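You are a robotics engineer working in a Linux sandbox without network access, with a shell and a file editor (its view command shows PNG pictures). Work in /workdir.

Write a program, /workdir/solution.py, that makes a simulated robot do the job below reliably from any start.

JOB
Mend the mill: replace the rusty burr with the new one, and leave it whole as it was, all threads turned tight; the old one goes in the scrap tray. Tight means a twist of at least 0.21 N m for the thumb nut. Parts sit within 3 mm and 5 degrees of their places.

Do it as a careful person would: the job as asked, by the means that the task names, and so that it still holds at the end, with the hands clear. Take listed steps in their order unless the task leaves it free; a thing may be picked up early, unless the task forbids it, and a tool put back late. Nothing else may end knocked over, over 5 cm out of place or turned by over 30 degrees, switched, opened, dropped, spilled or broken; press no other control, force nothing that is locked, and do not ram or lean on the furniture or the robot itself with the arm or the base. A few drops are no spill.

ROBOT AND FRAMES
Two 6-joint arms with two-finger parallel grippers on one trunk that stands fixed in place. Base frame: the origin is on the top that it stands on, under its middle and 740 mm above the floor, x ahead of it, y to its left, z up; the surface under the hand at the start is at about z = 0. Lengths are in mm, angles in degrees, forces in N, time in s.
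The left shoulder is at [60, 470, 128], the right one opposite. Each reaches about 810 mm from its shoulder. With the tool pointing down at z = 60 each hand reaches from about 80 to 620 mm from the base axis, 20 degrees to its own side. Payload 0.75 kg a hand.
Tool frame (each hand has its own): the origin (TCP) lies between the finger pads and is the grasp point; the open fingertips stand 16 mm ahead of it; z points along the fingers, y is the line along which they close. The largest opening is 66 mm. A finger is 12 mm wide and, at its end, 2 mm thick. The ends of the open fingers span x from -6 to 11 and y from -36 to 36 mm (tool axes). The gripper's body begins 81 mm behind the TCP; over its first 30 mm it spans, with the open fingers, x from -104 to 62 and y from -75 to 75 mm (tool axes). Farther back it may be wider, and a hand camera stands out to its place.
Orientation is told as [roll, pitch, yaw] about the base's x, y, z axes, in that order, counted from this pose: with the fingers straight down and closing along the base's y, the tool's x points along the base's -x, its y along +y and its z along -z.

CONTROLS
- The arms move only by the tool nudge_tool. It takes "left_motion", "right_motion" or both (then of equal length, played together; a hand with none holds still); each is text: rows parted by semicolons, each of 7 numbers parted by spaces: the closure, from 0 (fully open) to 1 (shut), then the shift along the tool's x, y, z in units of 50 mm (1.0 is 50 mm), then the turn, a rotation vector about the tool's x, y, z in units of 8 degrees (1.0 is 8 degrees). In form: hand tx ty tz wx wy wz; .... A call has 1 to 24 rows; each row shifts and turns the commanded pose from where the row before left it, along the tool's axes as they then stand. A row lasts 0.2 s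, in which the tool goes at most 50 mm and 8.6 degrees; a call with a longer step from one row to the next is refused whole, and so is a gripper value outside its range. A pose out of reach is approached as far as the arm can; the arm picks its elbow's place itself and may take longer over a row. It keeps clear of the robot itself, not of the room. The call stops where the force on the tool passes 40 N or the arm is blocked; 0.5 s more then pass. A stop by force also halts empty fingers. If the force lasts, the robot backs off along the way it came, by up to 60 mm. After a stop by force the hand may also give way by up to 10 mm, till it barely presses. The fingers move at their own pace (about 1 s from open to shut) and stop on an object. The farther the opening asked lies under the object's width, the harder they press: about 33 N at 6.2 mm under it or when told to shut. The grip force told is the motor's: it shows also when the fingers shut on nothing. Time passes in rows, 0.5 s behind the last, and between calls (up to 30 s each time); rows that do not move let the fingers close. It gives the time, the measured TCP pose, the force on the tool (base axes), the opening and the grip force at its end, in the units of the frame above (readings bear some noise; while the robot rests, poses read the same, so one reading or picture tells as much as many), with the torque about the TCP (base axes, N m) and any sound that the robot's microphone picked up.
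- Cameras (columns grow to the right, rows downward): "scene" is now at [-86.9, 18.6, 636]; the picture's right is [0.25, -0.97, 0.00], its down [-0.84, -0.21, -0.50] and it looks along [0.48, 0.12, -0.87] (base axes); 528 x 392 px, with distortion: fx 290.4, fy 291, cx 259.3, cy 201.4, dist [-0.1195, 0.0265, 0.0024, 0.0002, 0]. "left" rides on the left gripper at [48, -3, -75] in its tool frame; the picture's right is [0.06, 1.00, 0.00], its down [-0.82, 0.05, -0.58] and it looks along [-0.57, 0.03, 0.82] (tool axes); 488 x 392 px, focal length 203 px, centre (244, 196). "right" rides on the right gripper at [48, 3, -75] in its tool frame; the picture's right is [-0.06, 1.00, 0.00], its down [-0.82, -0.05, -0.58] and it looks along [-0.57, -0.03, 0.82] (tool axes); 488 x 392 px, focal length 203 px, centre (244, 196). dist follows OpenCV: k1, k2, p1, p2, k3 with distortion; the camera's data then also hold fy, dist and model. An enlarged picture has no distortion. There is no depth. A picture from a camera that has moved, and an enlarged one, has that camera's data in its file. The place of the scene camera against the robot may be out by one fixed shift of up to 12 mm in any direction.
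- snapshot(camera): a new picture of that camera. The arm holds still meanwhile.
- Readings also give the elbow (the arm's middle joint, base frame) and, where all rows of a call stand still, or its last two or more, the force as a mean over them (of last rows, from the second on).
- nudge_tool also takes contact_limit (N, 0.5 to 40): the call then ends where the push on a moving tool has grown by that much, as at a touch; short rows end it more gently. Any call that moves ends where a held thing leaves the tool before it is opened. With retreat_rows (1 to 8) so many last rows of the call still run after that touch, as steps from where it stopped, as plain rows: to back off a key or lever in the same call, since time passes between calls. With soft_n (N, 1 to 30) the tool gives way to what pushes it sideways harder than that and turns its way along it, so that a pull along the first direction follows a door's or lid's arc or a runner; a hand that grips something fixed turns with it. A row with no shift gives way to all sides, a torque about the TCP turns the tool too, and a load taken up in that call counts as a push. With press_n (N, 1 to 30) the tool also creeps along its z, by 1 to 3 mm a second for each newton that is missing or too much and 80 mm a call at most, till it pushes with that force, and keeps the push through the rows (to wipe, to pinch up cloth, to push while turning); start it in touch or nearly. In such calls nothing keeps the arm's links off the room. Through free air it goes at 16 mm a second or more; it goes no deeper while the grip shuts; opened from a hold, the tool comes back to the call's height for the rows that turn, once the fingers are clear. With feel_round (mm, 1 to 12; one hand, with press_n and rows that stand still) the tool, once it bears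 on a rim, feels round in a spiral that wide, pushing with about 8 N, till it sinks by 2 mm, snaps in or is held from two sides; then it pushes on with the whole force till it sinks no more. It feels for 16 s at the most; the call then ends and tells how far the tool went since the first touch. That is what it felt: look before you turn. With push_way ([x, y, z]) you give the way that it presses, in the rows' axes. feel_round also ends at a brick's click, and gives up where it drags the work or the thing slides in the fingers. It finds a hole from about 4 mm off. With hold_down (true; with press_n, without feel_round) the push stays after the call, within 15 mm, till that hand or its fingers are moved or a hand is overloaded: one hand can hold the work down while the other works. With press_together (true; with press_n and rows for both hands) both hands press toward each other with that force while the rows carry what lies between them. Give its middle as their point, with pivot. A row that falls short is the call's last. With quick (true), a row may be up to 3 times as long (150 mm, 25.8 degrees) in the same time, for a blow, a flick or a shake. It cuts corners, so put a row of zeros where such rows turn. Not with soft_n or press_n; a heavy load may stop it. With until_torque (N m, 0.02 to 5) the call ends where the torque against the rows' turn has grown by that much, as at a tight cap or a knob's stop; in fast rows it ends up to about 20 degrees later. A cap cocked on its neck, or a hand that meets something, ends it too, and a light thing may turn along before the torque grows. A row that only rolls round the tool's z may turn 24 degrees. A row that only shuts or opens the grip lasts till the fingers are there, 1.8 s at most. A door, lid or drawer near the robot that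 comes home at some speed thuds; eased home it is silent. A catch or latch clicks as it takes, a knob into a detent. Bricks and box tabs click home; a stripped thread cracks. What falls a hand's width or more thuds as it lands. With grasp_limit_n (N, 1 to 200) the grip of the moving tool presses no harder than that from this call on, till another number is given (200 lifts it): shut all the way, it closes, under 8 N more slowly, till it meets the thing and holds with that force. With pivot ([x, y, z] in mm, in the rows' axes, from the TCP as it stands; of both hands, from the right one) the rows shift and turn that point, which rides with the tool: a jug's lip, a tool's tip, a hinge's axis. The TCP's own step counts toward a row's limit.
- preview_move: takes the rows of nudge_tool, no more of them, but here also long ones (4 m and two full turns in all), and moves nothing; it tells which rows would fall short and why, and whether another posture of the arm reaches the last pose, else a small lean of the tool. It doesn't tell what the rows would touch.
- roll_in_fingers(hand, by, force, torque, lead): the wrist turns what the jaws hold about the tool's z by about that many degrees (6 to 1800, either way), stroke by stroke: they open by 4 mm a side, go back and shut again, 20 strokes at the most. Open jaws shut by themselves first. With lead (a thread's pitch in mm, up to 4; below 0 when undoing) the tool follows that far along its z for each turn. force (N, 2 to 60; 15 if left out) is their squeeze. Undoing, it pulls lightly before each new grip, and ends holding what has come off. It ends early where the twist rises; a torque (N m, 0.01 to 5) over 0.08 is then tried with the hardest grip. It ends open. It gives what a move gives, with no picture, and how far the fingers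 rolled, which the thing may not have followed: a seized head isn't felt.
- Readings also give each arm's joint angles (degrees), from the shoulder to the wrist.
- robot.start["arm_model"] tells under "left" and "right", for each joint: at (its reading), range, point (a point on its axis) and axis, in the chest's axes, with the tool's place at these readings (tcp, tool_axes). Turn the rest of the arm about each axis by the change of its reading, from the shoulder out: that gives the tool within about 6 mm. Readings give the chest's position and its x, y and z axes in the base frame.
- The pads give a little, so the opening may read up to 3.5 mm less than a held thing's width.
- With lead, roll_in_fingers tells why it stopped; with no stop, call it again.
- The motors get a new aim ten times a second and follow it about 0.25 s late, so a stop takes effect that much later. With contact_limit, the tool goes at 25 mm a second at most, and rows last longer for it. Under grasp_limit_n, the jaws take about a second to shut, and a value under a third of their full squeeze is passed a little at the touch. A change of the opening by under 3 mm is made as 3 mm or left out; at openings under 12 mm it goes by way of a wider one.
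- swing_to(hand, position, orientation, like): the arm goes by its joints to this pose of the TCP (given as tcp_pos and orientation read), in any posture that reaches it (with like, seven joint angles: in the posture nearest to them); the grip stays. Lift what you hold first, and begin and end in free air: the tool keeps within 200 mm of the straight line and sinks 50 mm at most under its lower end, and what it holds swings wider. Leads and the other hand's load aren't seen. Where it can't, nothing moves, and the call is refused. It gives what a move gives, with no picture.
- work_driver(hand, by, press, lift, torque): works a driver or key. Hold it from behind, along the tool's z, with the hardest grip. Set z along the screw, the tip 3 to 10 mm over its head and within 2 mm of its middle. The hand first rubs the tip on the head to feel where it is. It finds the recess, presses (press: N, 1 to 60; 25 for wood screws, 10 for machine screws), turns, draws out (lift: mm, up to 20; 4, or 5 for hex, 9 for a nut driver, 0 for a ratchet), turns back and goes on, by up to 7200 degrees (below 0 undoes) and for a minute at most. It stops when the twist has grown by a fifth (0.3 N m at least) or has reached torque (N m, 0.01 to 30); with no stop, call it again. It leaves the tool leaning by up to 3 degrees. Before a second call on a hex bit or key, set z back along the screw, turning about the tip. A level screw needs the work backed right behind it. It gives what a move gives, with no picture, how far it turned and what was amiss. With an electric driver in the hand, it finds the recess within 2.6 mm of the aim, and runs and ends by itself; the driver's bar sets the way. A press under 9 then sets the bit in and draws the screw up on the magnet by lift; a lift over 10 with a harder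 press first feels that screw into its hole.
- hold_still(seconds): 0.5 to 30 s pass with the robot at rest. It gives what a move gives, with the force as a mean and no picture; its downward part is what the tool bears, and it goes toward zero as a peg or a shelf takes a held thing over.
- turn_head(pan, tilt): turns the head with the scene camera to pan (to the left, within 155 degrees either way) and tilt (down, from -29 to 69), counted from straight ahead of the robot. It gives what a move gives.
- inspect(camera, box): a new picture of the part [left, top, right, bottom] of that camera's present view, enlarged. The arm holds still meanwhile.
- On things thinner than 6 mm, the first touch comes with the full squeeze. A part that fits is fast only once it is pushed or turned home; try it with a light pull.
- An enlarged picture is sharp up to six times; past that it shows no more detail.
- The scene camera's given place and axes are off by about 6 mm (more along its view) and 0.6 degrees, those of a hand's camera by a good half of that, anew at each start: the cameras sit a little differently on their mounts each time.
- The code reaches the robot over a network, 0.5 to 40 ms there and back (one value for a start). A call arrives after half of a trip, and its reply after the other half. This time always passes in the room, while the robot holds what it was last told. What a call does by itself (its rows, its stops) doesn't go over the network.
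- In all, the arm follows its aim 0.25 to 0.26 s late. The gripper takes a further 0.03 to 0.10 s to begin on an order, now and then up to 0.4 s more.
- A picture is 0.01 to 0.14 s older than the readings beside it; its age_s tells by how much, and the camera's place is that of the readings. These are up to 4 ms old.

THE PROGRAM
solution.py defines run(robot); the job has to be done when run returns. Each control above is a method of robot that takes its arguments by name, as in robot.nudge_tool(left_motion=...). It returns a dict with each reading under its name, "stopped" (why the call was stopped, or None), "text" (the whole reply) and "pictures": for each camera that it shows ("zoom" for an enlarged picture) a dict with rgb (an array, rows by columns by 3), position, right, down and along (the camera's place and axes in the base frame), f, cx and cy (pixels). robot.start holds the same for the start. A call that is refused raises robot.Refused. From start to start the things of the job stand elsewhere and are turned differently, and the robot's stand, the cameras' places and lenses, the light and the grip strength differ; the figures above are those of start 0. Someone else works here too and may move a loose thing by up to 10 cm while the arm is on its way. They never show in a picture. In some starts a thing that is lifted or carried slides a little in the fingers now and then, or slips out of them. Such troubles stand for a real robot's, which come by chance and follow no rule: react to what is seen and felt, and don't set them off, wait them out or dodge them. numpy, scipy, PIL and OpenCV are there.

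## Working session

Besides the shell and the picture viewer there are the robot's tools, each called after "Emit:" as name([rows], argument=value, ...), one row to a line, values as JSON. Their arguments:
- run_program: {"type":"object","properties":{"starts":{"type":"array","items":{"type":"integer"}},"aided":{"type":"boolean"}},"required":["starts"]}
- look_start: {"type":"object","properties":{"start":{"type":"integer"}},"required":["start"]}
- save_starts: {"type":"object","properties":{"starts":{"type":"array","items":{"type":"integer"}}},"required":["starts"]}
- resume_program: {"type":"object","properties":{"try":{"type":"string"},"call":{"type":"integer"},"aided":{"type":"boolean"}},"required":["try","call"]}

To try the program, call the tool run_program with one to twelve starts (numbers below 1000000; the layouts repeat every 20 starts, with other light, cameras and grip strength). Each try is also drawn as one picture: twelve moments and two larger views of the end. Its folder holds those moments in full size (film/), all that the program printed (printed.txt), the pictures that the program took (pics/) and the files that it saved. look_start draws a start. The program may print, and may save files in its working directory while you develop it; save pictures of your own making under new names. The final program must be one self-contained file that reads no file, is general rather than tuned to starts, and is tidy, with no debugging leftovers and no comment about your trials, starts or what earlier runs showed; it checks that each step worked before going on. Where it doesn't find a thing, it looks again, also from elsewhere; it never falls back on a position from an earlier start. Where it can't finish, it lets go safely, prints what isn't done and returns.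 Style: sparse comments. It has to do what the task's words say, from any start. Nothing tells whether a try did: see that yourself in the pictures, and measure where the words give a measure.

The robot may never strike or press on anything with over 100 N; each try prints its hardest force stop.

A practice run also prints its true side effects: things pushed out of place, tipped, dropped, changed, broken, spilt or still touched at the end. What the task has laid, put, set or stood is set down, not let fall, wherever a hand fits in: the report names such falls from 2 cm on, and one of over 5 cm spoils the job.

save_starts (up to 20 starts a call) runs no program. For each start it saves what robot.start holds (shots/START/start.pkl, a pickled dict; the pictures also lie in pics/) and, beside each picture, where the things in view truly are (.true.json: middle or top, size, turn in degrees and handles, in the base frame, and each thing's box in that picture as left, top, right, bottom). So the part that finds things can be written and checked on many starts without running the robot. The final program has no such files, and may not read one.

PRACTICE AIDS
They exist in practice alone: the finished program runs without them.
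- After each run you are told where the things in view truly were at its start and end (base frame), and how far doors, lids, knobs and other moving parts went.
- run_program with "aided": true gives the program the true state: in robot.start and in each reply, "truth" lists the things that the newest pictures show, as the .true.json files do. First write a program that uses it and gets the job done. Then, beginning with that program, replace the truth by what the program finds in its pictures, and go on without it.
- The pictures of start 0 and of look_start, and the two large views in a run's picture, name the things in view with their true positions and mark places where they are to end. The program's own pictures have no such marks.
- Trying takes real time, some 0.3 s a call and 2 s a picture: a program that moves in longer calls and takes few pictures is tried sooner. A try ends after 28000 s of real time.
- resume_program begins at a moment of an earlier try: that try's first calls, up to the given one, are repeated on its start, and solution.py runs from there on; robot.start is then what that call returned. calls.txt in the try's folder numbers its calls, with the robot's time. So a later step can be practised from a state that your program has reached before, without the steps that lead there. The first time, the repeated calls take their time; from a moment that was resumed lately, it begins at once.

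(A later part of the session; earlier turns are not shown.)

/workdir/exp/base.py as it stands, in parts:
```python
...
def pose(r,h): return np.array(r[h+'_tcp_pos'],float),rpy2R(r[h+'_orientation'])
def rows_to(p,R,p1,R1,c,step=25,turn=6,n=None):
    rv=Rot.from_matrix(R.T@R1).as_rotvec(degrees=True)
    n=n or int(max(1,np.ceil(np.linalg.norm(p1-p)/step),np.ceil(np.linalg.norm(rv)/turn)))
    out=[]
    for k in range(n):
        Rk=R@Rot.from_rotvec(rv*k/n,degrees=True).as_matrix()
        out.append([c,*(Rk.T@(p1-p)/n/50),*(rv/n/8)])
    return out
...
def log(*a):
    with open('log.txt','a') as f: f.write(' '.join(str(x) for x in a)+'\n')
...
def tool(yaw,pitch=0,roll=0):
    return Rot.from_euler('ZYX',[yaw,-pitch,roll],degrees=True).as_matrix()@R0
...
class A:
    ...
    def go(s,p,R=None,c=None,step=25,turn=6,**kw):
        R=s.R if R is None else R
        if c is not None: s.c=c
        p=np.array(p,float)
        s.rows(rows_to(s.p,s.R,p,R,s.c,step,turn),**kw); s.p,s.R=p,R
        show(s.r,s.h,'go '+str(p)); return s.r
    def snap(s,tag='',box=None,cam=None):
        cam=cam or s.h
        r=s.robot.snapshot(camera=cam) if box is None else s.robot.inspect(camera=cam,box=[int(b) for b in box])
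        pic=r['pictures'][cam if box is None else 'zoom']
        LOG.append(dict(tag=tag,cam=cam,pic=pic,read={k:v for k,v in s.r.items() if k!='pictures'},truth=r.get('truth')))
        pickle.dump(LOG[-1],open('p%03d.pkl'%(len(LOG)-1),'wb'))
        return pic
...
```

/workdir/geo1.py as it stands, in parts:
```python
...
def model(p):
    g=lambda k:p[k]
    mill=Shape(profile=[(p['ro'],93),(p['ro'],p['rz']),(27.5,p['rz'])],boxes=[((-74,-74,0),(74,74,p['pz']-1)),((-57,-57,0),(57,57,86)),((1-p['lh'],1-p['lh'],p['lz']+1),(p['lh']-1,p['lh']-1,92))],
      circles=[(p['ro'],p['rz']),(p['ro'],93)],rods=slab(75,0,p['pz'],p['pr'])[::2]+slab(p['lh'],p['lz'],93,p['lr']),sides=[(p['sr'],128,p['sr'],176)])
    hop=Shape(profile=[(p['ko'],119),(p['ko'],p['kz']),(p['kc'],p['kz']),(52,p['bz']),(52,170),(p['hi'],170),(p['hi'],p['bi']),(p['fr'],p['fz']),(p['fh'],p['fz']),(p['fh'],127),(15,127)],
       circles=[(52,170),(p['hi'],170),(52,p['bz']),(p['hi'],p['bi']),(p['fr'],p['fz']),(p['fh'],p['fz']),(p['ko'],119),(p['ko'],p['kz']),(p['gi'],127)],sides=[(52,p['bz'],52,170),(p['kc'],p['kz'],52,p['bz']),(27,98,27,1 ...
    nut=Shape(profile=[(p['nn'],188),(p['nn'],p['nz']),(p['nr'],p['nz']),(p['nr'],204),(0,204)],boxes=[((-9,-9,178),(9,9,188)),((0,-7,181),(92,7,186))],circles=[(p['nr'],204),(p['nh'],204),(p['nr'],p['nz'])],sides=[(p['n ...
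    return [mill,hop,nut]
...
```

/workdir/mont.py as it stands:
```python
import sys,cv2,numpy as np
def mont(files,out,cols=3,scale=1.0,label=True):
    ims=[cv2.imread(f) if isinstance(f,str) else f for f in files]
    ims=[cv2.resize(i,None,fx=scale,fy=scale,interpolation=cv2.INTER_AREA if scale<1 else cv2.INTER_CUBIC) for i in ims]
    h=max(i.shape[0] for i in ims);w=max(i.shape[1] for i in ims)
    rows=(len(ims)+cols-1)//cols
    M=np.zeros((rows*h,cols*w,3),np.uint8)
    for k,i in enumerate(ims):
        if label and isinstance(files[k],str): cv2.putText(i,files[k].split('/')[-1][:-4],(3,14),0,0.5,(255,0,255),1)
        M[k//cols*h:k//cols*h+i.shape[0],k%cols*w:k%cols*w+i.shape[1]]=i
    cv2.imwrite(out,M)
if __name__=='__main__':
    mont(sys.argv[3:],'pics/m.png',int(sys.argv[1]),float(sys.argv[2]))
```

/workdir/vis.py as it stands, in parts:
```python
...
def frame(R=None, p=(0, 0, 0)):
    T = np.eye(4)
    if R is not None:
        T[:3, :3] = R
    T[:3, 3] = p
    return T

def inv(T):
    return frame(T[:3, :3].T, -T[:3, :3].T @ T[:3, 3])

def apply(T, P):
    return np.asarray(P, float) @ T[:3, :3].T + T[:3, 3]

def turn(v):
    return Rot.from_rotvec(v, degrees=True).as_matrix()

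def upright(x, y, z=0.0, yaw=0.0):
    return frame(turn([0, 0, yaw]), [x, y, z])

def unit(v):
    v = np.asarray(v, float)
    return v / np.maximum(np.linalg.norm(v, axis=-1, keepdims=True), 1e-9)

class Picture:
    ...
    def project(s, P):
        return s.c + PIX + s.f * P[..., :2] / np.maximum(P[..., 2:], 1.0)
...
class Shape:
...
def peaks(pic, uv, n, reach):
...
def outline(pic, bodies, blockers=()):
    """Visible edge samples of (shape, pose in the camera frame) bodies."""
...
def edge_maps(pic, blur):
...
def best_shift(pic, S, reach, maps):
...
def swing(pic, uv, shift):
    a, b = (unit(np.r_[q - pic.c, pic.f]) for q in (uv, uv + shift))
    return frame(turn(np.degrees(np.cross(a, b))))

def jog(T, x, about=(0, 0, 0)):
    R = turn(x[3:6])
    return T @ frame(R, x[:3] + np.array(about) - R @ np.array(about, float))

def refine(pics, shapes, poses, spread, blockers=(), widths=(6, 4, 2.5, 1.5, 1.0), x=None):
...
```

View /workdir/pics/m.png

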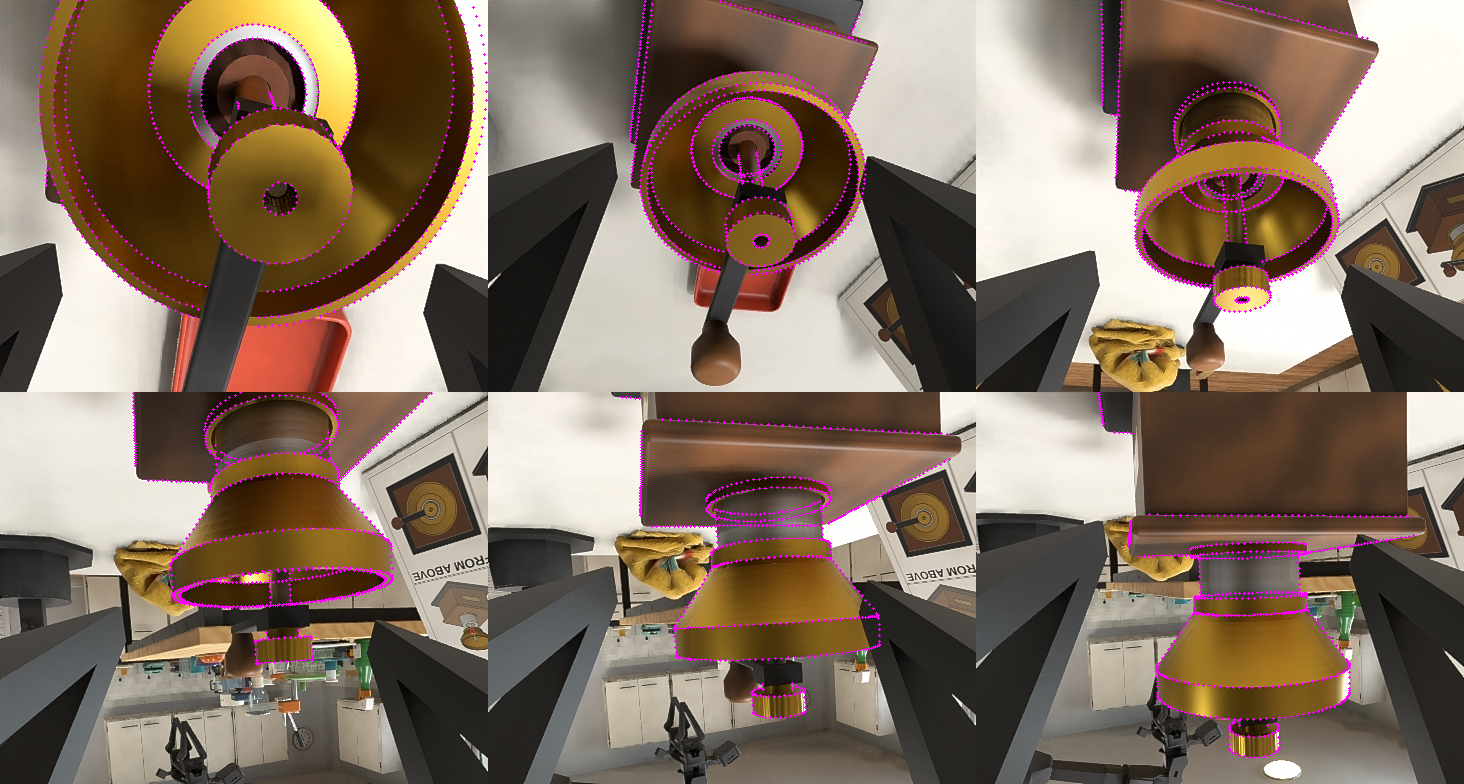

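```bash
cd /workdir; cat > t1.py <<'E'
import pickle
from vis import *
from exp.base import pose
from mont import mont
np.set_printoptions(precision=3,suppress=True,linewidth=200)
ims=[]
for s in range(20):
    d=pickle.load(open(f'shots/{s}/start.pkl','rb'))
    for h in ('left','right'):
        pic=Picture(d['pictures'][h]); p,R=pose(d,h); C=inv(frame(R,p))@pic.T
        if s<6: print(s,h,C[:3,3],C[:3,2],C[:3,0],pic.f,pic.c,pic.rgb.shape)
        if s<8: ims.append(pic.rgb[:,:,::-1].copy())
mont(ims,'pics/m.png',4,0.8)
E
python3 t1.py
```

```text
0 left [ 47.979  -2.93  -74.73 ] [-0.575  0.032  0.818] [0.058 0.998 0.002] 202.9 [244. 196.] (392, 488, 3)
0 right [ 49.317   3.553 -75.309] [-0.575 -0.035  0.817] [-0.061  0.998 -0.   ] 202.9 [244. 196.] (392, 488, 3)
1 left [ 47.885  -2.678 -74.723] [-0.573  0.036  0.819] [ 0.059  0.998 -0.002] 202.9 [244. 196.] (392, 488, 3)
1 right [ 46.025   2.668 -75.448] [-0.574 -0.033  0.818] [-0.059  0.998 -0.002] 202.9 [244. 196.] (392, 488, 3)
2 left [ 47.629  -2.806 -74.929] [-0.571  0.036  0.82 ] [ 0.061  0.998 -0.002] 202.9 [244. 196.] (392, 488, 3)
2 right [ 46.553   1.511 -75.809] [-0.572 -0.033  0.82 ] [-0.058  0.998 -0.001] 202.9 [244. 196.] (392, 488, 3)
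3 left [ 48.079  -2.77  -74.74 ] [-0.574  0.033  0.818] [0.058 0.998 0.   ] 202.9 [244. 196.] (392, 488, 3)
3 right [ 49.524   3.369 -75.307] [-0.573 -0.035  0.819] [-0.061  0.998  0.   ] 202.9 [244. 196.] (392, 488, 3)
4 left [ 48.01   -2.912 -74.614] [-0.574  0.034  0.818] [0.06  0.998 0.001] 202.9 [244. 196.] (392, 488, 3)
4 right [ 47.142   4.87  -75.647] [-0.574 -0.036  0.818] [-0.06   0.998  0.002] 202.9 [244. 196.] (392, 488, 3)
5 left [ 48.306  -2.96  -74.206] [-0.574  0.035  0.818] [ 0.06   0.998 -0.001] 202.9 [244. 196.] (392, 488, 3)
5 right [ 50.009   2.605 -75.496] [-0.574 -0.034  0.818] [-0.06   0.998 -0.001] 202.9 [244. 196.] (392, 488, 3)
```

View /workdir/pics/m.png

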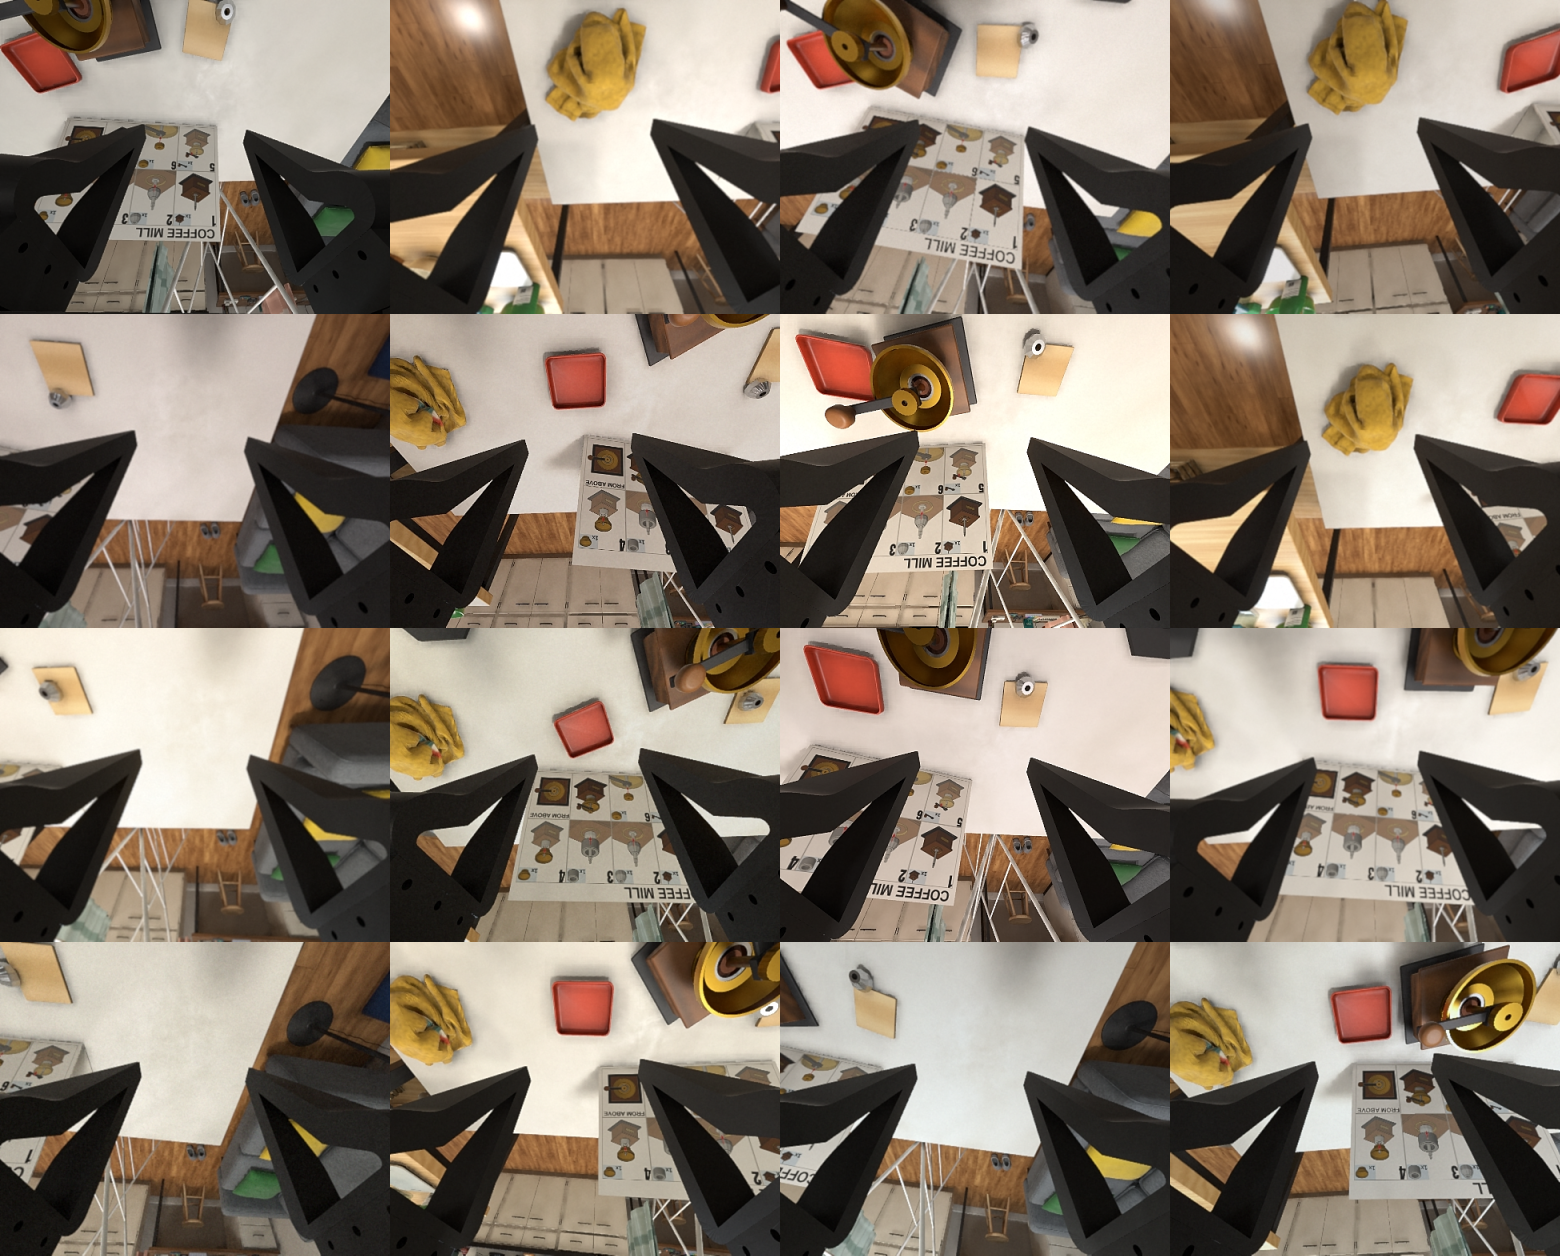

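```bash
cd /workdir; cat > kin.py <<'E'

class Chain:
    """Kinematics of one arm, from the model the robot gives."""
    def __init__(s, start, hand):
        m = start['arm_model'][hand]
        chest = frame(np.array(start['chest axes'], float).T, start['chest position'])
        use = [i for i, a in enumerate(m['axis']) if np.any(a)]
        s.use = use
        s.at = np.array(m['at'], float)[use]
        s.range = np.array(m['range'], float)[use]
        s.point = apply(chest, np.array(m['point'], float)[use])
        s.axis = unit(np.array(m['axis'], float)[use]) @ chest[:3, :3].T
        s.home = chest @ frame(Rot.from_matrix(np.array(m['tool_axes'], float).T).as_matrix(), m['tcp'])
    def forward(s, q):
        T, J = np.eye(4), []
        Rs = turn(s.axis * (q - s.at)[:, None])
        for R, a, p in zip(Rs, s.axis, s.point):
            J.append((T[:3, :3] @ a, apply(T, p)))
            T = T @ frame(R, p - R @ p)
        T = T @ s.home
        a, p = np.array(J).transpose(1, 0, 2)
        return T, np.c_[np.radians(np.cross(a, T[:3, 3] - p)), a].T
    def inverse(s, goal, q):
        q = np.array(q, float)
        W = np.array([1, 1, 1, 4, 4, 4.0])
        for _ in range(60):
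            T, J = s.forward(q)
            e = gap(T, goal) * W
            if np.abs(e).max() < 0.02:
                return q
            J = J * W[:, None]
            dq = np.linalg.solve(J.T @ J + 0.05 * np.eye(6), J.T @ e)
            q = q + dq * min(1, 20 / np.abs(dq).max())
        return None

def gap(A, B):
    return np.r_[B[:3, 3] - A[:3, 3], Rot.from_matrix(B[:3, :3] @ A[:3, :3].T).as_rotvec(degrees=True)]

def moved(T, d):
    d = np.r_[d, np.zeros(6 - len(d))]
    return frame(turn(d[3:]) @ T[:3, :3], T[:3, 3] + d[:3])
E
cat > exp/e3.py <<'E'
def path(a,Ts):
    rows=[]
    for T in Ts:
        rows+=rows_to(a.p,a.R,T[:3,3],T[:3,:3],a.c,50,8.5,1); a.p,a.R=T[:3,3].copy(),T[:3,:3].copy()
    a.rows(rows)
def run(robot):
    a=A(robot,'left'); ch=Chain(robot.start,'left')
    m=np.array([216,131,0.]); az=-65
    a.go([330,420,120],tool(20))
    for c in (0,0.33,0.66,0.95):
        a.go(a.p,c=c); a.go(a.p); a.r=robot.hold_still(seconds=1)
        a.snap('fing'); a.snap('fing',[122,98,366,294]); 
        if c>0.5: a.snap('fing',[194,125,294,205])
    a.go([300,300,300],tool(az),c=0)
    a.go([216,131,260])
    for y in (0,30,60,90,60,0,-30,-60,-90,0):
        a.go(a.p,tool(az+y)); a.r=robot.hold_still(seconds=.5); a.snap('roll',[122,10,366,206])
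    T0=frame(a.R,a.p); q0=ch.inverse(T0,np.array(a.r['left_joint angles'])[ch.use]); J=ch.forward(q0)[1]
    log(q0); log(J)
    for i,s in enumerate(list(np.arange(0,1.3,.15))+list(np.arange(1.2,-1.3,-.15))+list(np.arange(-1.2,.1,.15))):
        path(a,[moved(T0,J@np.ones(6)*s)]); p,R=pose(a.r,'left')
        dq=np.linalg.solve(J,gap(T0,frame(R,p))); tau=np.linalg.norm([1])*(J[:3].T@a.r['left_contact_force']/np.radians(1)/1000+J[3:].T@a.r['left_ft_torque'])
        log('s %.2f'%s,dq,tau)
        if i%3==0: a.snap('hyst',[122,10,366,206])
    rng=np.random.default_rng(0)
    for amp,hold in ((1.0,1),(1.5,1),(1.0,2),(0.7,2)):
      for k in range(3):
        path(a,[moved(T0,rng.normal(size=3)*6),T0]); p,R=pose(a.r,'left'); g0=gap(T0,frame(R,p))
        n=22//hold
        path(a,[moved(T0,J@np.ones(6)*amp*(-1)**i*(1-i/n)) for i in range(n) for _ in range(hold)]+[T0])
        p,R=pose(a.r,'left'); log('dither',amp,hold,g0,gap(T0,frame(R,p)),a.r['left_contact_force'])
      a.snap('dith',[122,10,366,206])
E
cat vis.py kin.py exp/base.py exp/e3.py > solution.py
```

```text
(no output)
```

Emit:
run_program(starts=[0])

```text
start 0: the program crashed; ended at 96 s after 111 calls; force stops 0; side effects: none; picture: runs/006_start0/film.png
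truly, at the start (base frame, mm): coffee mill middle [216.0, 131.0, 99.0], turned -82.0 degrees; new burr middle [223.0, 348.0, 23.0], turned 4.0 degrees; ring burr middle [216.0, 131.0, 110.0], turned -82.0 degrees; bean hopper middle [216.0, 131.0, 145.0], turned -82.0 degrees; mill crank middle [222.0, 89.0, 196.0], turned -82.0 degrees; thumb nut middle [216.0, 131.0, 196.0], turned -82.0 degrees; rusty burr middle [216.0, 131.0, 111.0], turned -82.0 degrees; mill scrap top [301.0, -48.0, 4.0], turned -77.0 degrees; small yellow t-shirt middle [298.0, -461.0, 32.0], its own corners (two of the hem, then the upper outer ends) [[219.0, -465.0, 1.0], [291.0, -457.0, 1.0], [347.0, -559.0, 1.0], [243.0, -384.0, 1.0]], the middle of its top edge [382.0, -484.0, 5.0], 21% lying open; spare part board middle [252.0, 314.0, 5.0], turned -102.0 degrees; coffee mill leaflet middle [548.0, 131.0, 133.0], turned -95.0 degrees
truly, at the end (base frame, mm): coffee mill middle [216.0, 131.0, 99.0], turned -82.0 degrees; new burr middle [223.0, 348.0, 23.0], turned 4.0 degrees; ring burr middle [216.0, 131.0, 110.0], turned -82.0 degrees; bean hopper middle [216.0, 131.0, 145.0], turned -82.0 degrees; mill crank middle [222.0, 89.0, 196.0], turned -82.0 degrees; thumb nut middle [216.0, 131.0, 196.0], turned -82.0 degrees; rusty burr middle [216.0, 131.0, 111.0], turned -82.0 degrees; mill scrap top [301.0, -48.0, 4.0], turned -77.0 degrees; small yellow t-shirt middle [298.0, -461.0, 32.0], its own corners (two of the hem, then the upper outer ends) [[219.0, -465.0, 1.0], [291.0, -457.0, 1.0], [347.0, -559.0, 1.0], [243.0, -384.0, 1.0]], the middle of its top edge [382.0, -484.0, 5.0], 21% lying open; scrap tray middle [301.0, -48.0, 12.0], turned -77.0 degrees; spare part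 board middle [252.0, 314.0, 5.0], turned -102.0 degrees; coffee mill leaflet middle [548.0, 131.0, 133.0], turned -95.0 degrees
Traceback (most recent call last):
  File "solution.py", line 323, in run
    path(a,[moved(T0,J@np.ones(6)*amp*(-1)**i*(1-i/n)) for i in range(n) for _ in range(hold)]+[T0])
    ~~~~^^^^^^^^^^^^^^^^^^^^^^^^^^^^^^^^^^^^^^^^^^^^^^^^^^^^^^^^^^^^^^^^^^^^^^^^^^^^^^^^^^^^^^^^^^^^
  File "solution.py", line 298, in path
    a.rows(rows)
    ~~~~~~^^^^^^
  File "solution.py", line 269, in rows
    s.r=s.robot.nudge_tool(**{s.h+'_motion':fmt(rows[i:i+24])},**kw)
        ~~~~~~~~~~~~~~~~~~^^^^^^^^^^^^^^^^^^^^^^^^^^^^^^^^^^^^^^^^^^
Refused: row 2 steps farther than a row can; nothing moved
```

```bash
cd /workdir; D=$(ls -d runs/* | tail -1); echo $D; grep -v '^go' $D/log.txt; python3 mont.py 4 0.8 $(ls $D/pics/*.png | tail -n +4 | head -12)
```

```text
runs/006_start0
[65.29  3.05 80.16 -0.   96.83  0.25]
[[-5.92  0.96 -1.2  -3.14 -1.46  0.  ]
 [-2.72 -2.09  2.61 -1.45  3.17  0.  ]
 [-0.   -6.51 -5.2  -0.    0.    0.  ]
 [ 0.    0.91  0.91 -0.42  0.91  0.  ]
 [ 0.    0.42  0.42  0.9   0.42 -0.  ]
 [-1.    0.    0.   -0.12 -0.    1.  ]]
s 0.00 [-0.01  0.28 -0.04 -0.4  -0.04 -0.46] [ 0.07  0.18  0.24 -0.06  0.02 -0.02]
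s 0.15 [ 0.08  0.3  -0.11 -0.4   0.21  0.13] [ 0.07  0.12  1.03 -0.08  0.48 -0.04]
s 0.30 [ 0.42  0.26 -0.06 -0.5   0.2   0.36] [-0.01 -0.82 -1.12 -0.06 -0.29 -0.01]
s 0.45 [ 0.43  0.29  0.09 -0.1   0.31  0.31] [-0.28 -0.81 -0.86 -0.21 -0.21  0.  ]
s 0.60 [ 0.75  0.36  0.53 -0.1   0.31  0.54] [ 0.08 -0.24 -0.16  0.05 -0.1   0.01]
s 0.75 [0.87 0.55 0.48 0.31 0.67 0.61] [ 0.24 -0.5  -0.28  0.08 -0.14  0.02]
s 0.90 [1.06 0.57 0.88 0.31 0.65 0.8 ] [-0.53 -0.48 -0.41 -0.31 -0.09  0.05]
s 1.05 [1.25 0.86 1.06 0.62 0.68 1.34] [ 0.13 -0.42  0.08  0.05  0.11  0.02]
s 1.20 [1.47 1.15 1.08 0.52 0.87 1.45] [ 0.18 -0.93 -0.64  0.08 -0.12 -0.02]
s 1.20 [1.47 1.13 1.13 0.52 0.84 1.44] [-0.1  -0.83 -0.42 -0.05 -0.03  0.  ]
s 1.05 [1.48 1.12 1.16 0.52 0.82 1.46] [-0.03 -0.4   0.31 -0.04  0.28  0.01]
s 0.90 [1.44 1.16 1.12 0.32 0.91 1.49] [-0.07 -0.17  0.73  0.03  0.66 -0.02]
s 0.75 [1.29 1.13 1.14 0.22 0.83 1.32] [-0.07  0.7   1.16  0.07  0.58  0.  ]
s 0.60 [0.97 1.27 0.94 0.22 0.78 1.11] [ 0.38  0.84  0.63  0.28  0.14 -0.  ]
s 0.45 [0.73 1.2  1.   0.22 0.7  0.87] [ 0.06  0.99  0.9   0.1   0.22 -0.02]
s 0.30 [ 0.76  1.18  0.78 -0.18  0.55  0.93] [0.05 1.04 1.14 0.12 0.43 0.03]
s 0.15 [ 0.48  1.16  0.58 -0.19  0.46  0.65] [-0.02  1.47  0.41  0.01 -0.38 -0.  ]
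s 0.00 [ 0.37  1.1   0.31 -0.19  0.29  0.54] [-0.07  1.54  1.16 -0.03  0.04 -0.03]
s -0.15 [ 0.31  0.97  0.31 -0.59  0.13  0.53] [ 0.26  1.42  0.33  0.2  -0.37 -0.05]
s -0.30 [-0.    0.54  0.31 -0.6  -0.24  0.22] [ 0.07  1.08  0.15  0.02 -0.36 -0.  ]
s -0.45 [-0.03  0.46  0.17 -1.   -0.22  0.25] [-0.06  1.28  0.63  0.06 -0.19 -0.01]
s -0.60 [-0.22  0.27 -0.22 -0.91 -0.34  0.07] [ 0.14  1.49  0.23  0.1  -0.47  0.01]
s -0.75 [-0.27  0.15 -0.23 -1.31 -0.52 -0.32] [-0.03  1.15  0.13  0.06 -0.36  0.03]
s -0.90 [-0.42  0.07 -0.61 -1.32 -0.45 -0.37] [-0.1   1.52  1.25 -0.03  0.15  0.05]
s -1.05 [-0.54  0.03 -0.75 -1.62 -0.47 -0.51] [ 0.34  1.49  0.47  0.24 -0.32  0.03]
s -1.20 [-1.05 -0.19 -0.73 -1.53 -0.87 -0.81] [-0.29  1.29  0.47 -0.23 -0.2   0.06]
s -1.20 [-1.05 -0.16 -0.82 -1.53 -0.81 -0.8 ] [ 0.23  1.33  0.6   0.07 -0.12  0.01]
s -1.05 [-0.91 -0.13 -0.87 -1.53 -0.88 -0.77] [-0.12  1.35  1.46 -0.08  0.26 -0.05]
s -0.90 [-0.9  -0.2  -0.89 -1.33 -0.9  -0.74] [-0.21  0.31 -0.22 -0.16 -0.51 -0.01]
s -0.75 [-0.73 -0.22 -0.82 -1.22 -0.75 -0.55] [-0.02  0.49  0.08 -0.08 -0.46 -0.02]
s -0.60 [-0.47 -0.18 -0.88 -1.22 -0.74 -0.4 ] [-0.03 -0.37 -1.58 -0.09 -0.94  0.02]
s -0.45 [-0.26 -0.24 -0.25 -1.22 -0.79 -0.19] [-0.33 -0.59 -1.98 -0.22 -1.1  -0.02]
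s -0.30 [ 0.04 -0.2  -0.29 -1.22 -0.6   0.01] [-0.22 -0.77 -1.36 -0.18 -0.62 -0.01]
s -0.15 [ 0.08 -0.08 -0.29 -0.81 -0.33  0.09] [-0.2   0.07  1.05 -0.13  0.53 -0.05]
s -0.00 [ 0.32 -0.05 -0.21 -0.81 -0.24  0.23] [-0.13 -0.48 -0.37 -0.04 -0.1  -0.02]
dither 1.0 1 [ 0.6  -0.3   1.6   0.16 -0.81  0.  ] [ 1.6  -0.7  -1.9   0.44 -0.24 -0.1 ] [2.1, -5.8, 3.4]
dither 1.0 1 [ 1.6  -1.1  -0.1   0.26 -0.32 -0.1 ] [ 0.4  -0.4  -3.9   0.85 -0.16 -0.2 ] [1.0, -0.4, -2.1]
dither 1.0 1 [ 0.6  -0.2  -5.4   0.94 -0.12 -0.3 ] [ 0.9  -1.2  -2.9   0.62 -0.38 -0.1 ] [2.7, -6.4, 3.6]
```

View /workdir/pics/m.png

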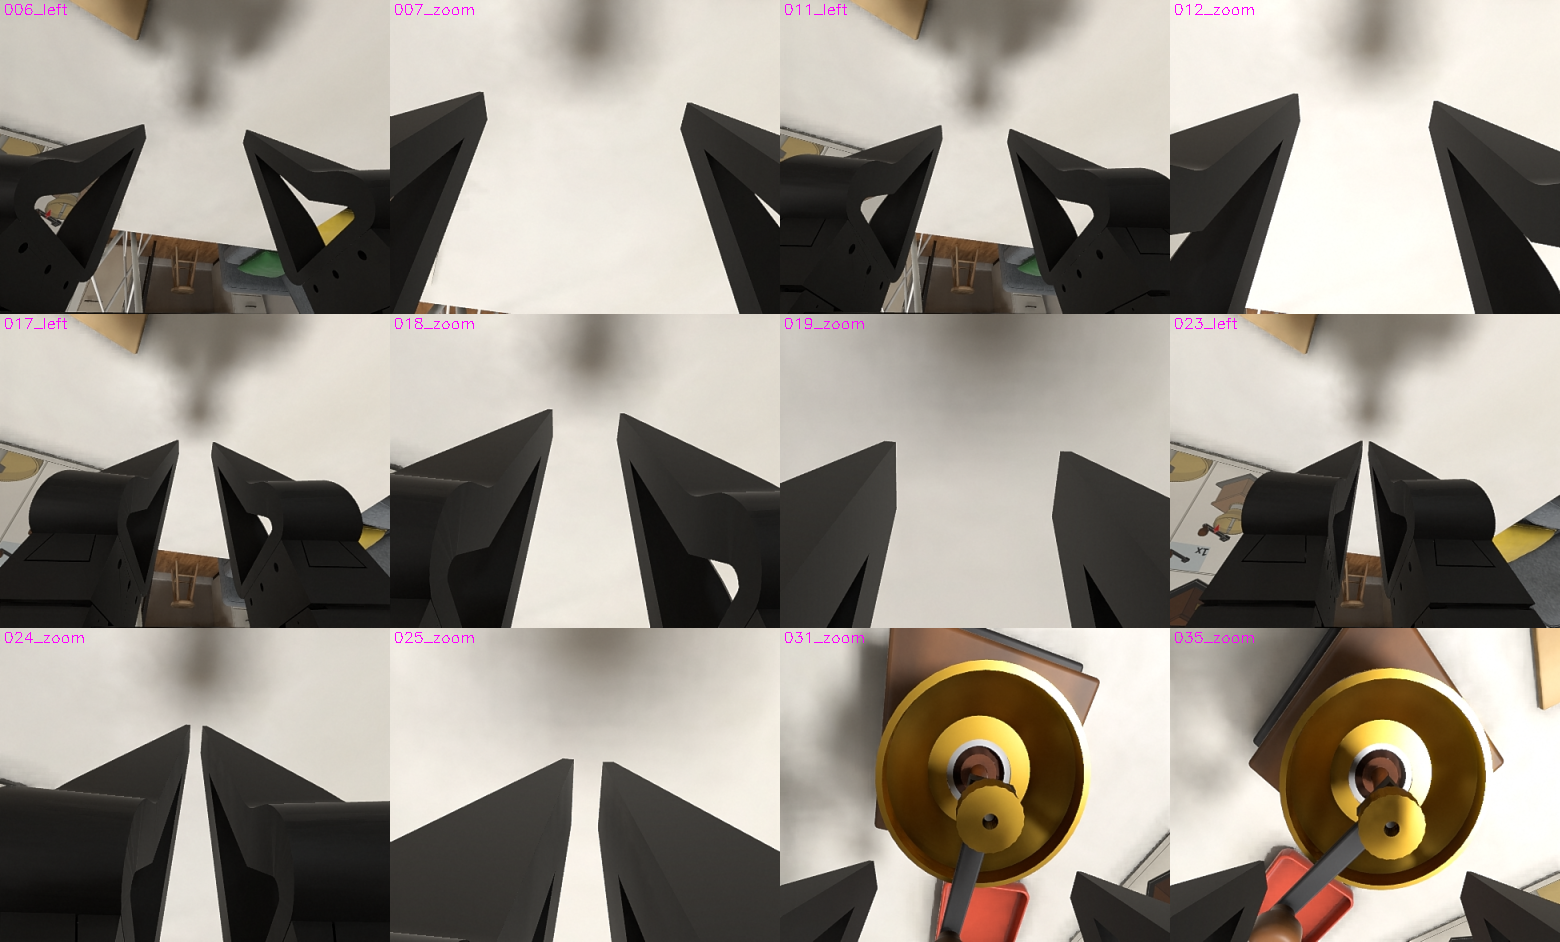

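```bash
cd /workdir; cat > t2.py <<'E'
import pickle,glob
from geo1 import *
from exp.base import pose
exec(open('kin.py').read())
P1={'ro': 31.4, 'rz': 97, 'pz': 10, 'lh': 63, 'lz': 85, 'pr': 3, 'lr': 3, 'sr': 5, 'ko': 30.6, 'kz': 127, 'kc': 30.6, 'bz': 156, 'hi': 49, 'bi': 156, 'fr': 30.5, 'fz': 127, 'fh': 19, 'gi': 15.5, 'nn': 8, 'nz': 193, 'nr': 13.9, 'nh': 3.2}
sh=model(P1); M=upright(216,131,0,-82)
D=[pickle.load(open(f,'rb')) for f in sorted(glob.glob('runs/006_start0/p0*.pkl'))]
Cs=[]
for d in D:
    if d['tag']=='fing': continue
    pic=Picture(d['pic']); p,R=pose(d['read'],'left'); Tr=frame(R,p)
    T=inv(frame(turn([-1.5,-3.8,-5.5])@pic.T[:3,:3],pic.T[:3,3]+[-5,0,3]))@M
    maps=edge_maps(pic,1.5)
    S=outline(pic,[(s,T) for s in sh]); dd,sc=best_shift(pic,S,40,maps); T=swing(pic,S[:,4:6].mean(0),dd)@T
    x,sc,_=refine([pic],sh,lambda x:[jog(T,x,(0,0,150))]*3,[10,10,10,4,4,4])
    C=M@inv(jog(T,x,(0,0,150))); Cs.append((d['tag'],C,Tr,pic.T))
    Tt=C@inv(pic.T)@Tr
    print(d['tag'],'%.2f'%sc,p,d['read']['left_orientation'],gap(Tr,Tt))
# roll axis in camera frame
A=[];b=[]
r=[c for c in Cs if c[0]=='roll']
pickle.dump(Cs,open('cs.pkl','wb'))
def res(v):
    X=jog(inv(r[0][2])@r[0][3],np.r_[v[0],v[1],0,v[2],v[3],0]*0); X=moved(X,np.r_[v[0],v[1],0,v[2],v[3],0])
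    E=moved(np.eye(4),v[4:10])
    return np.concatenate([gap(E@c[2]@X,c[1])*[1,1,1,3,3,3] for c in r])
o=least_squares(res,np.zeros(10)); print(o.x); print(res(o.x).reshape(-1,6)/[1,1,1,3,3,3])
print(moved(inv(r[0][2])@r[0][3],np.r_[o.x[:2],0,o.x[2:4],0]))
E
python3 t2.py
```

```text
roll 0.81 [215.1 131.8 257.9] [0.2, 0.4, -65.1] [-5.97 -7.47  4.71 -1.61 -3.8  -5.62]
roll 0.77 [216.1 130.9 258.5] [0.5, 0.1, -35.1] [-8.4  -8.8   4.35 -1.44 -3.8  -5.36]
roll 0.74 [216.3 130.9 258.6] [0.6, -0.3, -5.0] [ -9.31 -11.57   4.63  -1.33  -3.76  -5.49]
roll 0.48 [216.5 131.  258.6] [0.4, -0.5, 24.6] [ -1.13 -13.27   6.25  -2.03   0.44  -5.76]
roll 0.75 [216.8 131.  258.5] [0.6, -0.3, -4.6] [ -9.26 -11.46   4.38  -1.31  -3.77  -5.5 ]
roll 0.80 [216.9 130.8 258.8] [0.5, 0.3, -64.8] [-6.31 -7.27  4.66 -1.56 -3.77 -5.67]
roll 0.82 [216.8 130.1 258.4] [0.2, 0.3, -94.7] [-3.79 -7.08  4.73 -1.72 -3.93 -5.27]
roll 0.84 [217.1 130.3 258.4] [0.1, 0.5, -124.6] [-1.17 -7.82  4.98 -1.93 -3.76 -5.5 ]
roll 0.85 [216.3 130.  258.3] [-0.2, 0.5, -155.0] [ 0.69 -9.93  5.14 -1.96 -3.59 -5.45]
roll 0.80 [217.7 130.8 258.4] [0.4, 0.2, -65.4] [-5.91 -7.49  4.56 -1.54 -3.77 -5.7 ]
hyst 0.80 [217.7 130.8 258.4] [0.4, 0.2, -65.4] [-6.02 -7.48  4.54 -1.54 -3.77 -5.7 ]
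hyst 0.80 [213.5 130.6 257.6] [0.1, 0.7, -65.1] [-6.14 -7.48  4.45 -1.65 -3.83 -5.57]
hyst 0.79 [207.3 130.8 251.7] [-0.3, 2.1, -65.3] [-6.26 -7.67  4.14 -1.76 -3.75 -5.4 ]
hyst 0.78 [204.2 129.5 246.8] [-0.5, 3.1, -65.1] [-6.05 -7.64  4.   -1.86 -3.65 -5.51]
hyst 0.78 [206.2 130.4 246.7] [-0.2, 3.1, -65.0] [-6.15 -7.54  4.08 -1.79 -3.69 -5.46]
hyst 0.80 [211.5 130.5 248.3] [0.2, 2.5, -64.8] [-6.09 -7.57  4.41 -1.7  -3.69 -5.53]
hyst 0.80 [216.4 130.2 252.1] [0.6, 1.4, -64.7] [-6.2  -7.4   4.61 -1.61 -3.73 -5.66]
hyst 0.80 [221.2 130.7 259.4] [0.9, -0.3, -64.6] [-6.17 -7.37  4.62 -1.39 -3.85 -5.79]
hyst 0.79 [225.9 131.3 263.7] [1.6, -1.2, -64.8] [-6.32 -7.71  4.91 -1.25 -3.92 -5.88]
hyst 0.80 [228.4 130.9 265.4] [1.5, -1.9, -64.7] [-6.17 -7.85  5.09 -1.17 -3.94 -5.91]
hyst 0.79 [224.6 129.8 265.7] [1.2, -1.8, -64.8] [-6.42 -7.35  4.84 -1.29 -3.88 -5.8 ]
hyst 0.80 [218.8 130.3 262. ] [0.8, -0.7, -64.9] [-6.03 -7.58  5.02 -1.55 -3.86 -5.71]
dith 0.80 [216.9 129.8 257.1] [0.6, 0.4, -65.1] [-6.16 -7.48  4.53 -1.55 -3.77 -5.66]
[ 3.79 -2.47 -0.83  0.5  -1.03 -0.73 -1.18 -2.24 -3.09 -5.53]
[[-0.38  0.25 -0.23 -0.14 -0.12 -0.12]
 [-1.81  0.48 -0.84 -0.21 -0.56  0.12]
 [-3.37  0.38 -1.35 -0.1  -1.07  0.  ]
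 [ 8.96  1.37  3.67 -0.33  2.8  -0.32]
 [-3.48  0.41 -1.34 -0.1  -1.07  0.08]
 [-0.15  0.59 -0.44 -0.12 -0.14 -0.13]
 [-0.14 -0.24  0.13  0.11 -0.02  0.3 ]
 [ 0.55 -1.16  0.23  0.38  0.23  0.09]
 [ 0.32 -2.53  0.4   0.82  0.16  0.1 ]
 [-0.5   0.47 -0.22 -0.08 -0.15 -0.12]]
[[  0.06  -0.82  -0.57  51.69]
 [  1.     0.04   0.05  -5.47]
 [ -0.01  -0.57   0.82 -74.48]
 [  0.     0.     0.     1.  ]]
```

```bash
cd /workdir; cat > t3.py <<'E'
import pickle,glob
from geo1 import *
from exp.base import pose
from mont import mont
exec(open('kin.py').read())
Cs=pickle.load(open('cs.pkl','rb'))
r=[c for c in Cs if c[0]=='roll']; del r[3]
X0=inv(r[0][2])@r[0][3]
def res(v):
    X=moved(X0,np.r_[v[0],v[1],0,v[2],v[3],0])
    return np.concatenate([gap(moved(c[2],v[4:10])@X,c[1])*[1,1,1,3,3,3] for c in r])
o=least_squares(res,np.zeros(10)); print(o.x); print(np.abs(res(o.x).reshape(-1,6)/[1,1,1,3,3,3]).max(0))
X=moved(X0,np.r_[o.x[:2],0,o.x[2:4],0]); print(X)
D=[pickle.load(open(f,'rb')) for f in sorted(glob.glob('runs/006_start0/p00*.pkl'))]
def fingers(w,p):
    L=[]
    for s in (-1,1):
        f=lambda x,y,z:(x,s*(w/2+y),z)
        L+=[(f(p['xa'],p['t'],16),f(p['xe'],p['ye'],-14)),(f(p['xa'],0,16),f(p['xc'],0,16)),(f(p['xc'],0,16),f(p['xd'],p['yd'],-34)),(f(p['xa'],0,16),f(p['xa'],p['t'],16))]
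    s=Shape(lines=L); s.mid=0; return s
p=dict(xa=5,t=1.5,xe=12,ye=18,xc=-5,xd=-10,yd=0,tx=0,ty=0,tz=0,rx=0,ry=0,rz=0,w0=0)
keys=[k for k in p if k not in ('tx','ry','yd')]
def pts(d,p):
    pic=d['P']; C=moved(X,[p[k] for k in ('tx','ty','tz','rx','ry','rz')]); sh=fingers(d['read']['left_gripper_width']+p['w0'],p)
    P=np.array([np.array(a)+(np.array(b)-a)*t for (a,b) in sh.lines for t in (np.linspace(.08,.92,12) if np.linalg.norm(np.subtract(a,b))>5 else [.4,.6])])
    Tn=np.array([np.array(b)-a for (a,b) in sh.lines for t in (range(12) if np.linalg.norm(np.subtract(a,b))>5 else [.4,.6])])
    uv=pic.project(apply(inv(C),P)); t=unit(pic.project(apply(inv(C),P+.01*Tn))-uv)
    return uv,np.c_[t[:,1],-t[:,0]]
for d in D:
    d['P']=Picture(d['pic']); g=d['P'].img.mean(2,keepdims=True); d['P'].img=np.repeat(np.clip(g,80,170),3,2)
print([d['read']['left_gripper_width'] for d in D])
for width in (12,10,8,6,4,3,2,2,1,1,1):
    H=np.eye(len(keys))*.3;b=np.zeros(len(keys));sc=[]
    for d in D:
        pic=d['P'];uv,n=pts(d,p); ok=(uv>3).all(1)&(uv<[484,388]).all(1)
        J=np.array([((pts(d,dict(p,**{k:p[k]+1e-4}))[0]-uv)*n).sum(1)/1e-4 for k in keys]).T[ok]
        wd=width*max(1,pic.f/400); at,st=peaks(pic,uv[ok],n[ok],int(3*wd+2)); like=st*np.exp(-.5*(at/wd)**2)
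        w=like.sum(1)/(like.sum(1)+.15); miss=(like*at).sum(1)/(like.sum(1)+1e-9); H+=(J.T*w)@J;b+=(J.T*w)@miss; sc.append(like.max(1).mean())
    for k,v in zip(keys,np.linalg.solve(H,b)): p[k]+=v
print(np.array(sc),{k:round(float(v),2) for k,v in p.items()})
ims=[]
for d in [D[i] for i in (0,1,3,5,6,9)]:
    im=d['P'].rgb[:,:,::-1].copy()
    for u in pts(d,p)[0]: cv2.circle(im,tuple(np.round(u).astype(int).tolist()),1,(255,0,255),-1)
    ims.append(im)
mont(ims,'pics/m.png',3)
E
python3 t3.py
```

```text
[  5.44  -0.7   -0.29  -0.05  -4.09 -12.23   4.97  -1.67  -3.61  -5.48]
[0.53 0.25 0.18 0.09 0.11 0.28]
[[  0.06  -0.82  -0.58  53.34]
 [  1.     0.04   0.04  -3.69]
 [ -0.    -0.58   0.82 -74.48]
 [  0.     0.     0.     1.  ]]
[66.0, 66.0, 43.9, 43.9, 22.1, 22.1, 22.1, 4.1, 4.1, 4.1]
[0.78 0.7  0.93 0.86 0.76 0.74 0.87 0.72 0.71 0.83] {'xa': 8.58, 't': 1.44, 'xe': 14.49, 'ye': 14.82, 'xc': -0.88, 'xd': -5.39, 'yd': 0.0, 'tx': 0.0, 'ty': 0.72, 'tz': -6.54, 'rx': 0.24, 'ry': 0.0, 'rz': 0.15, 'w0': -0.04}
```

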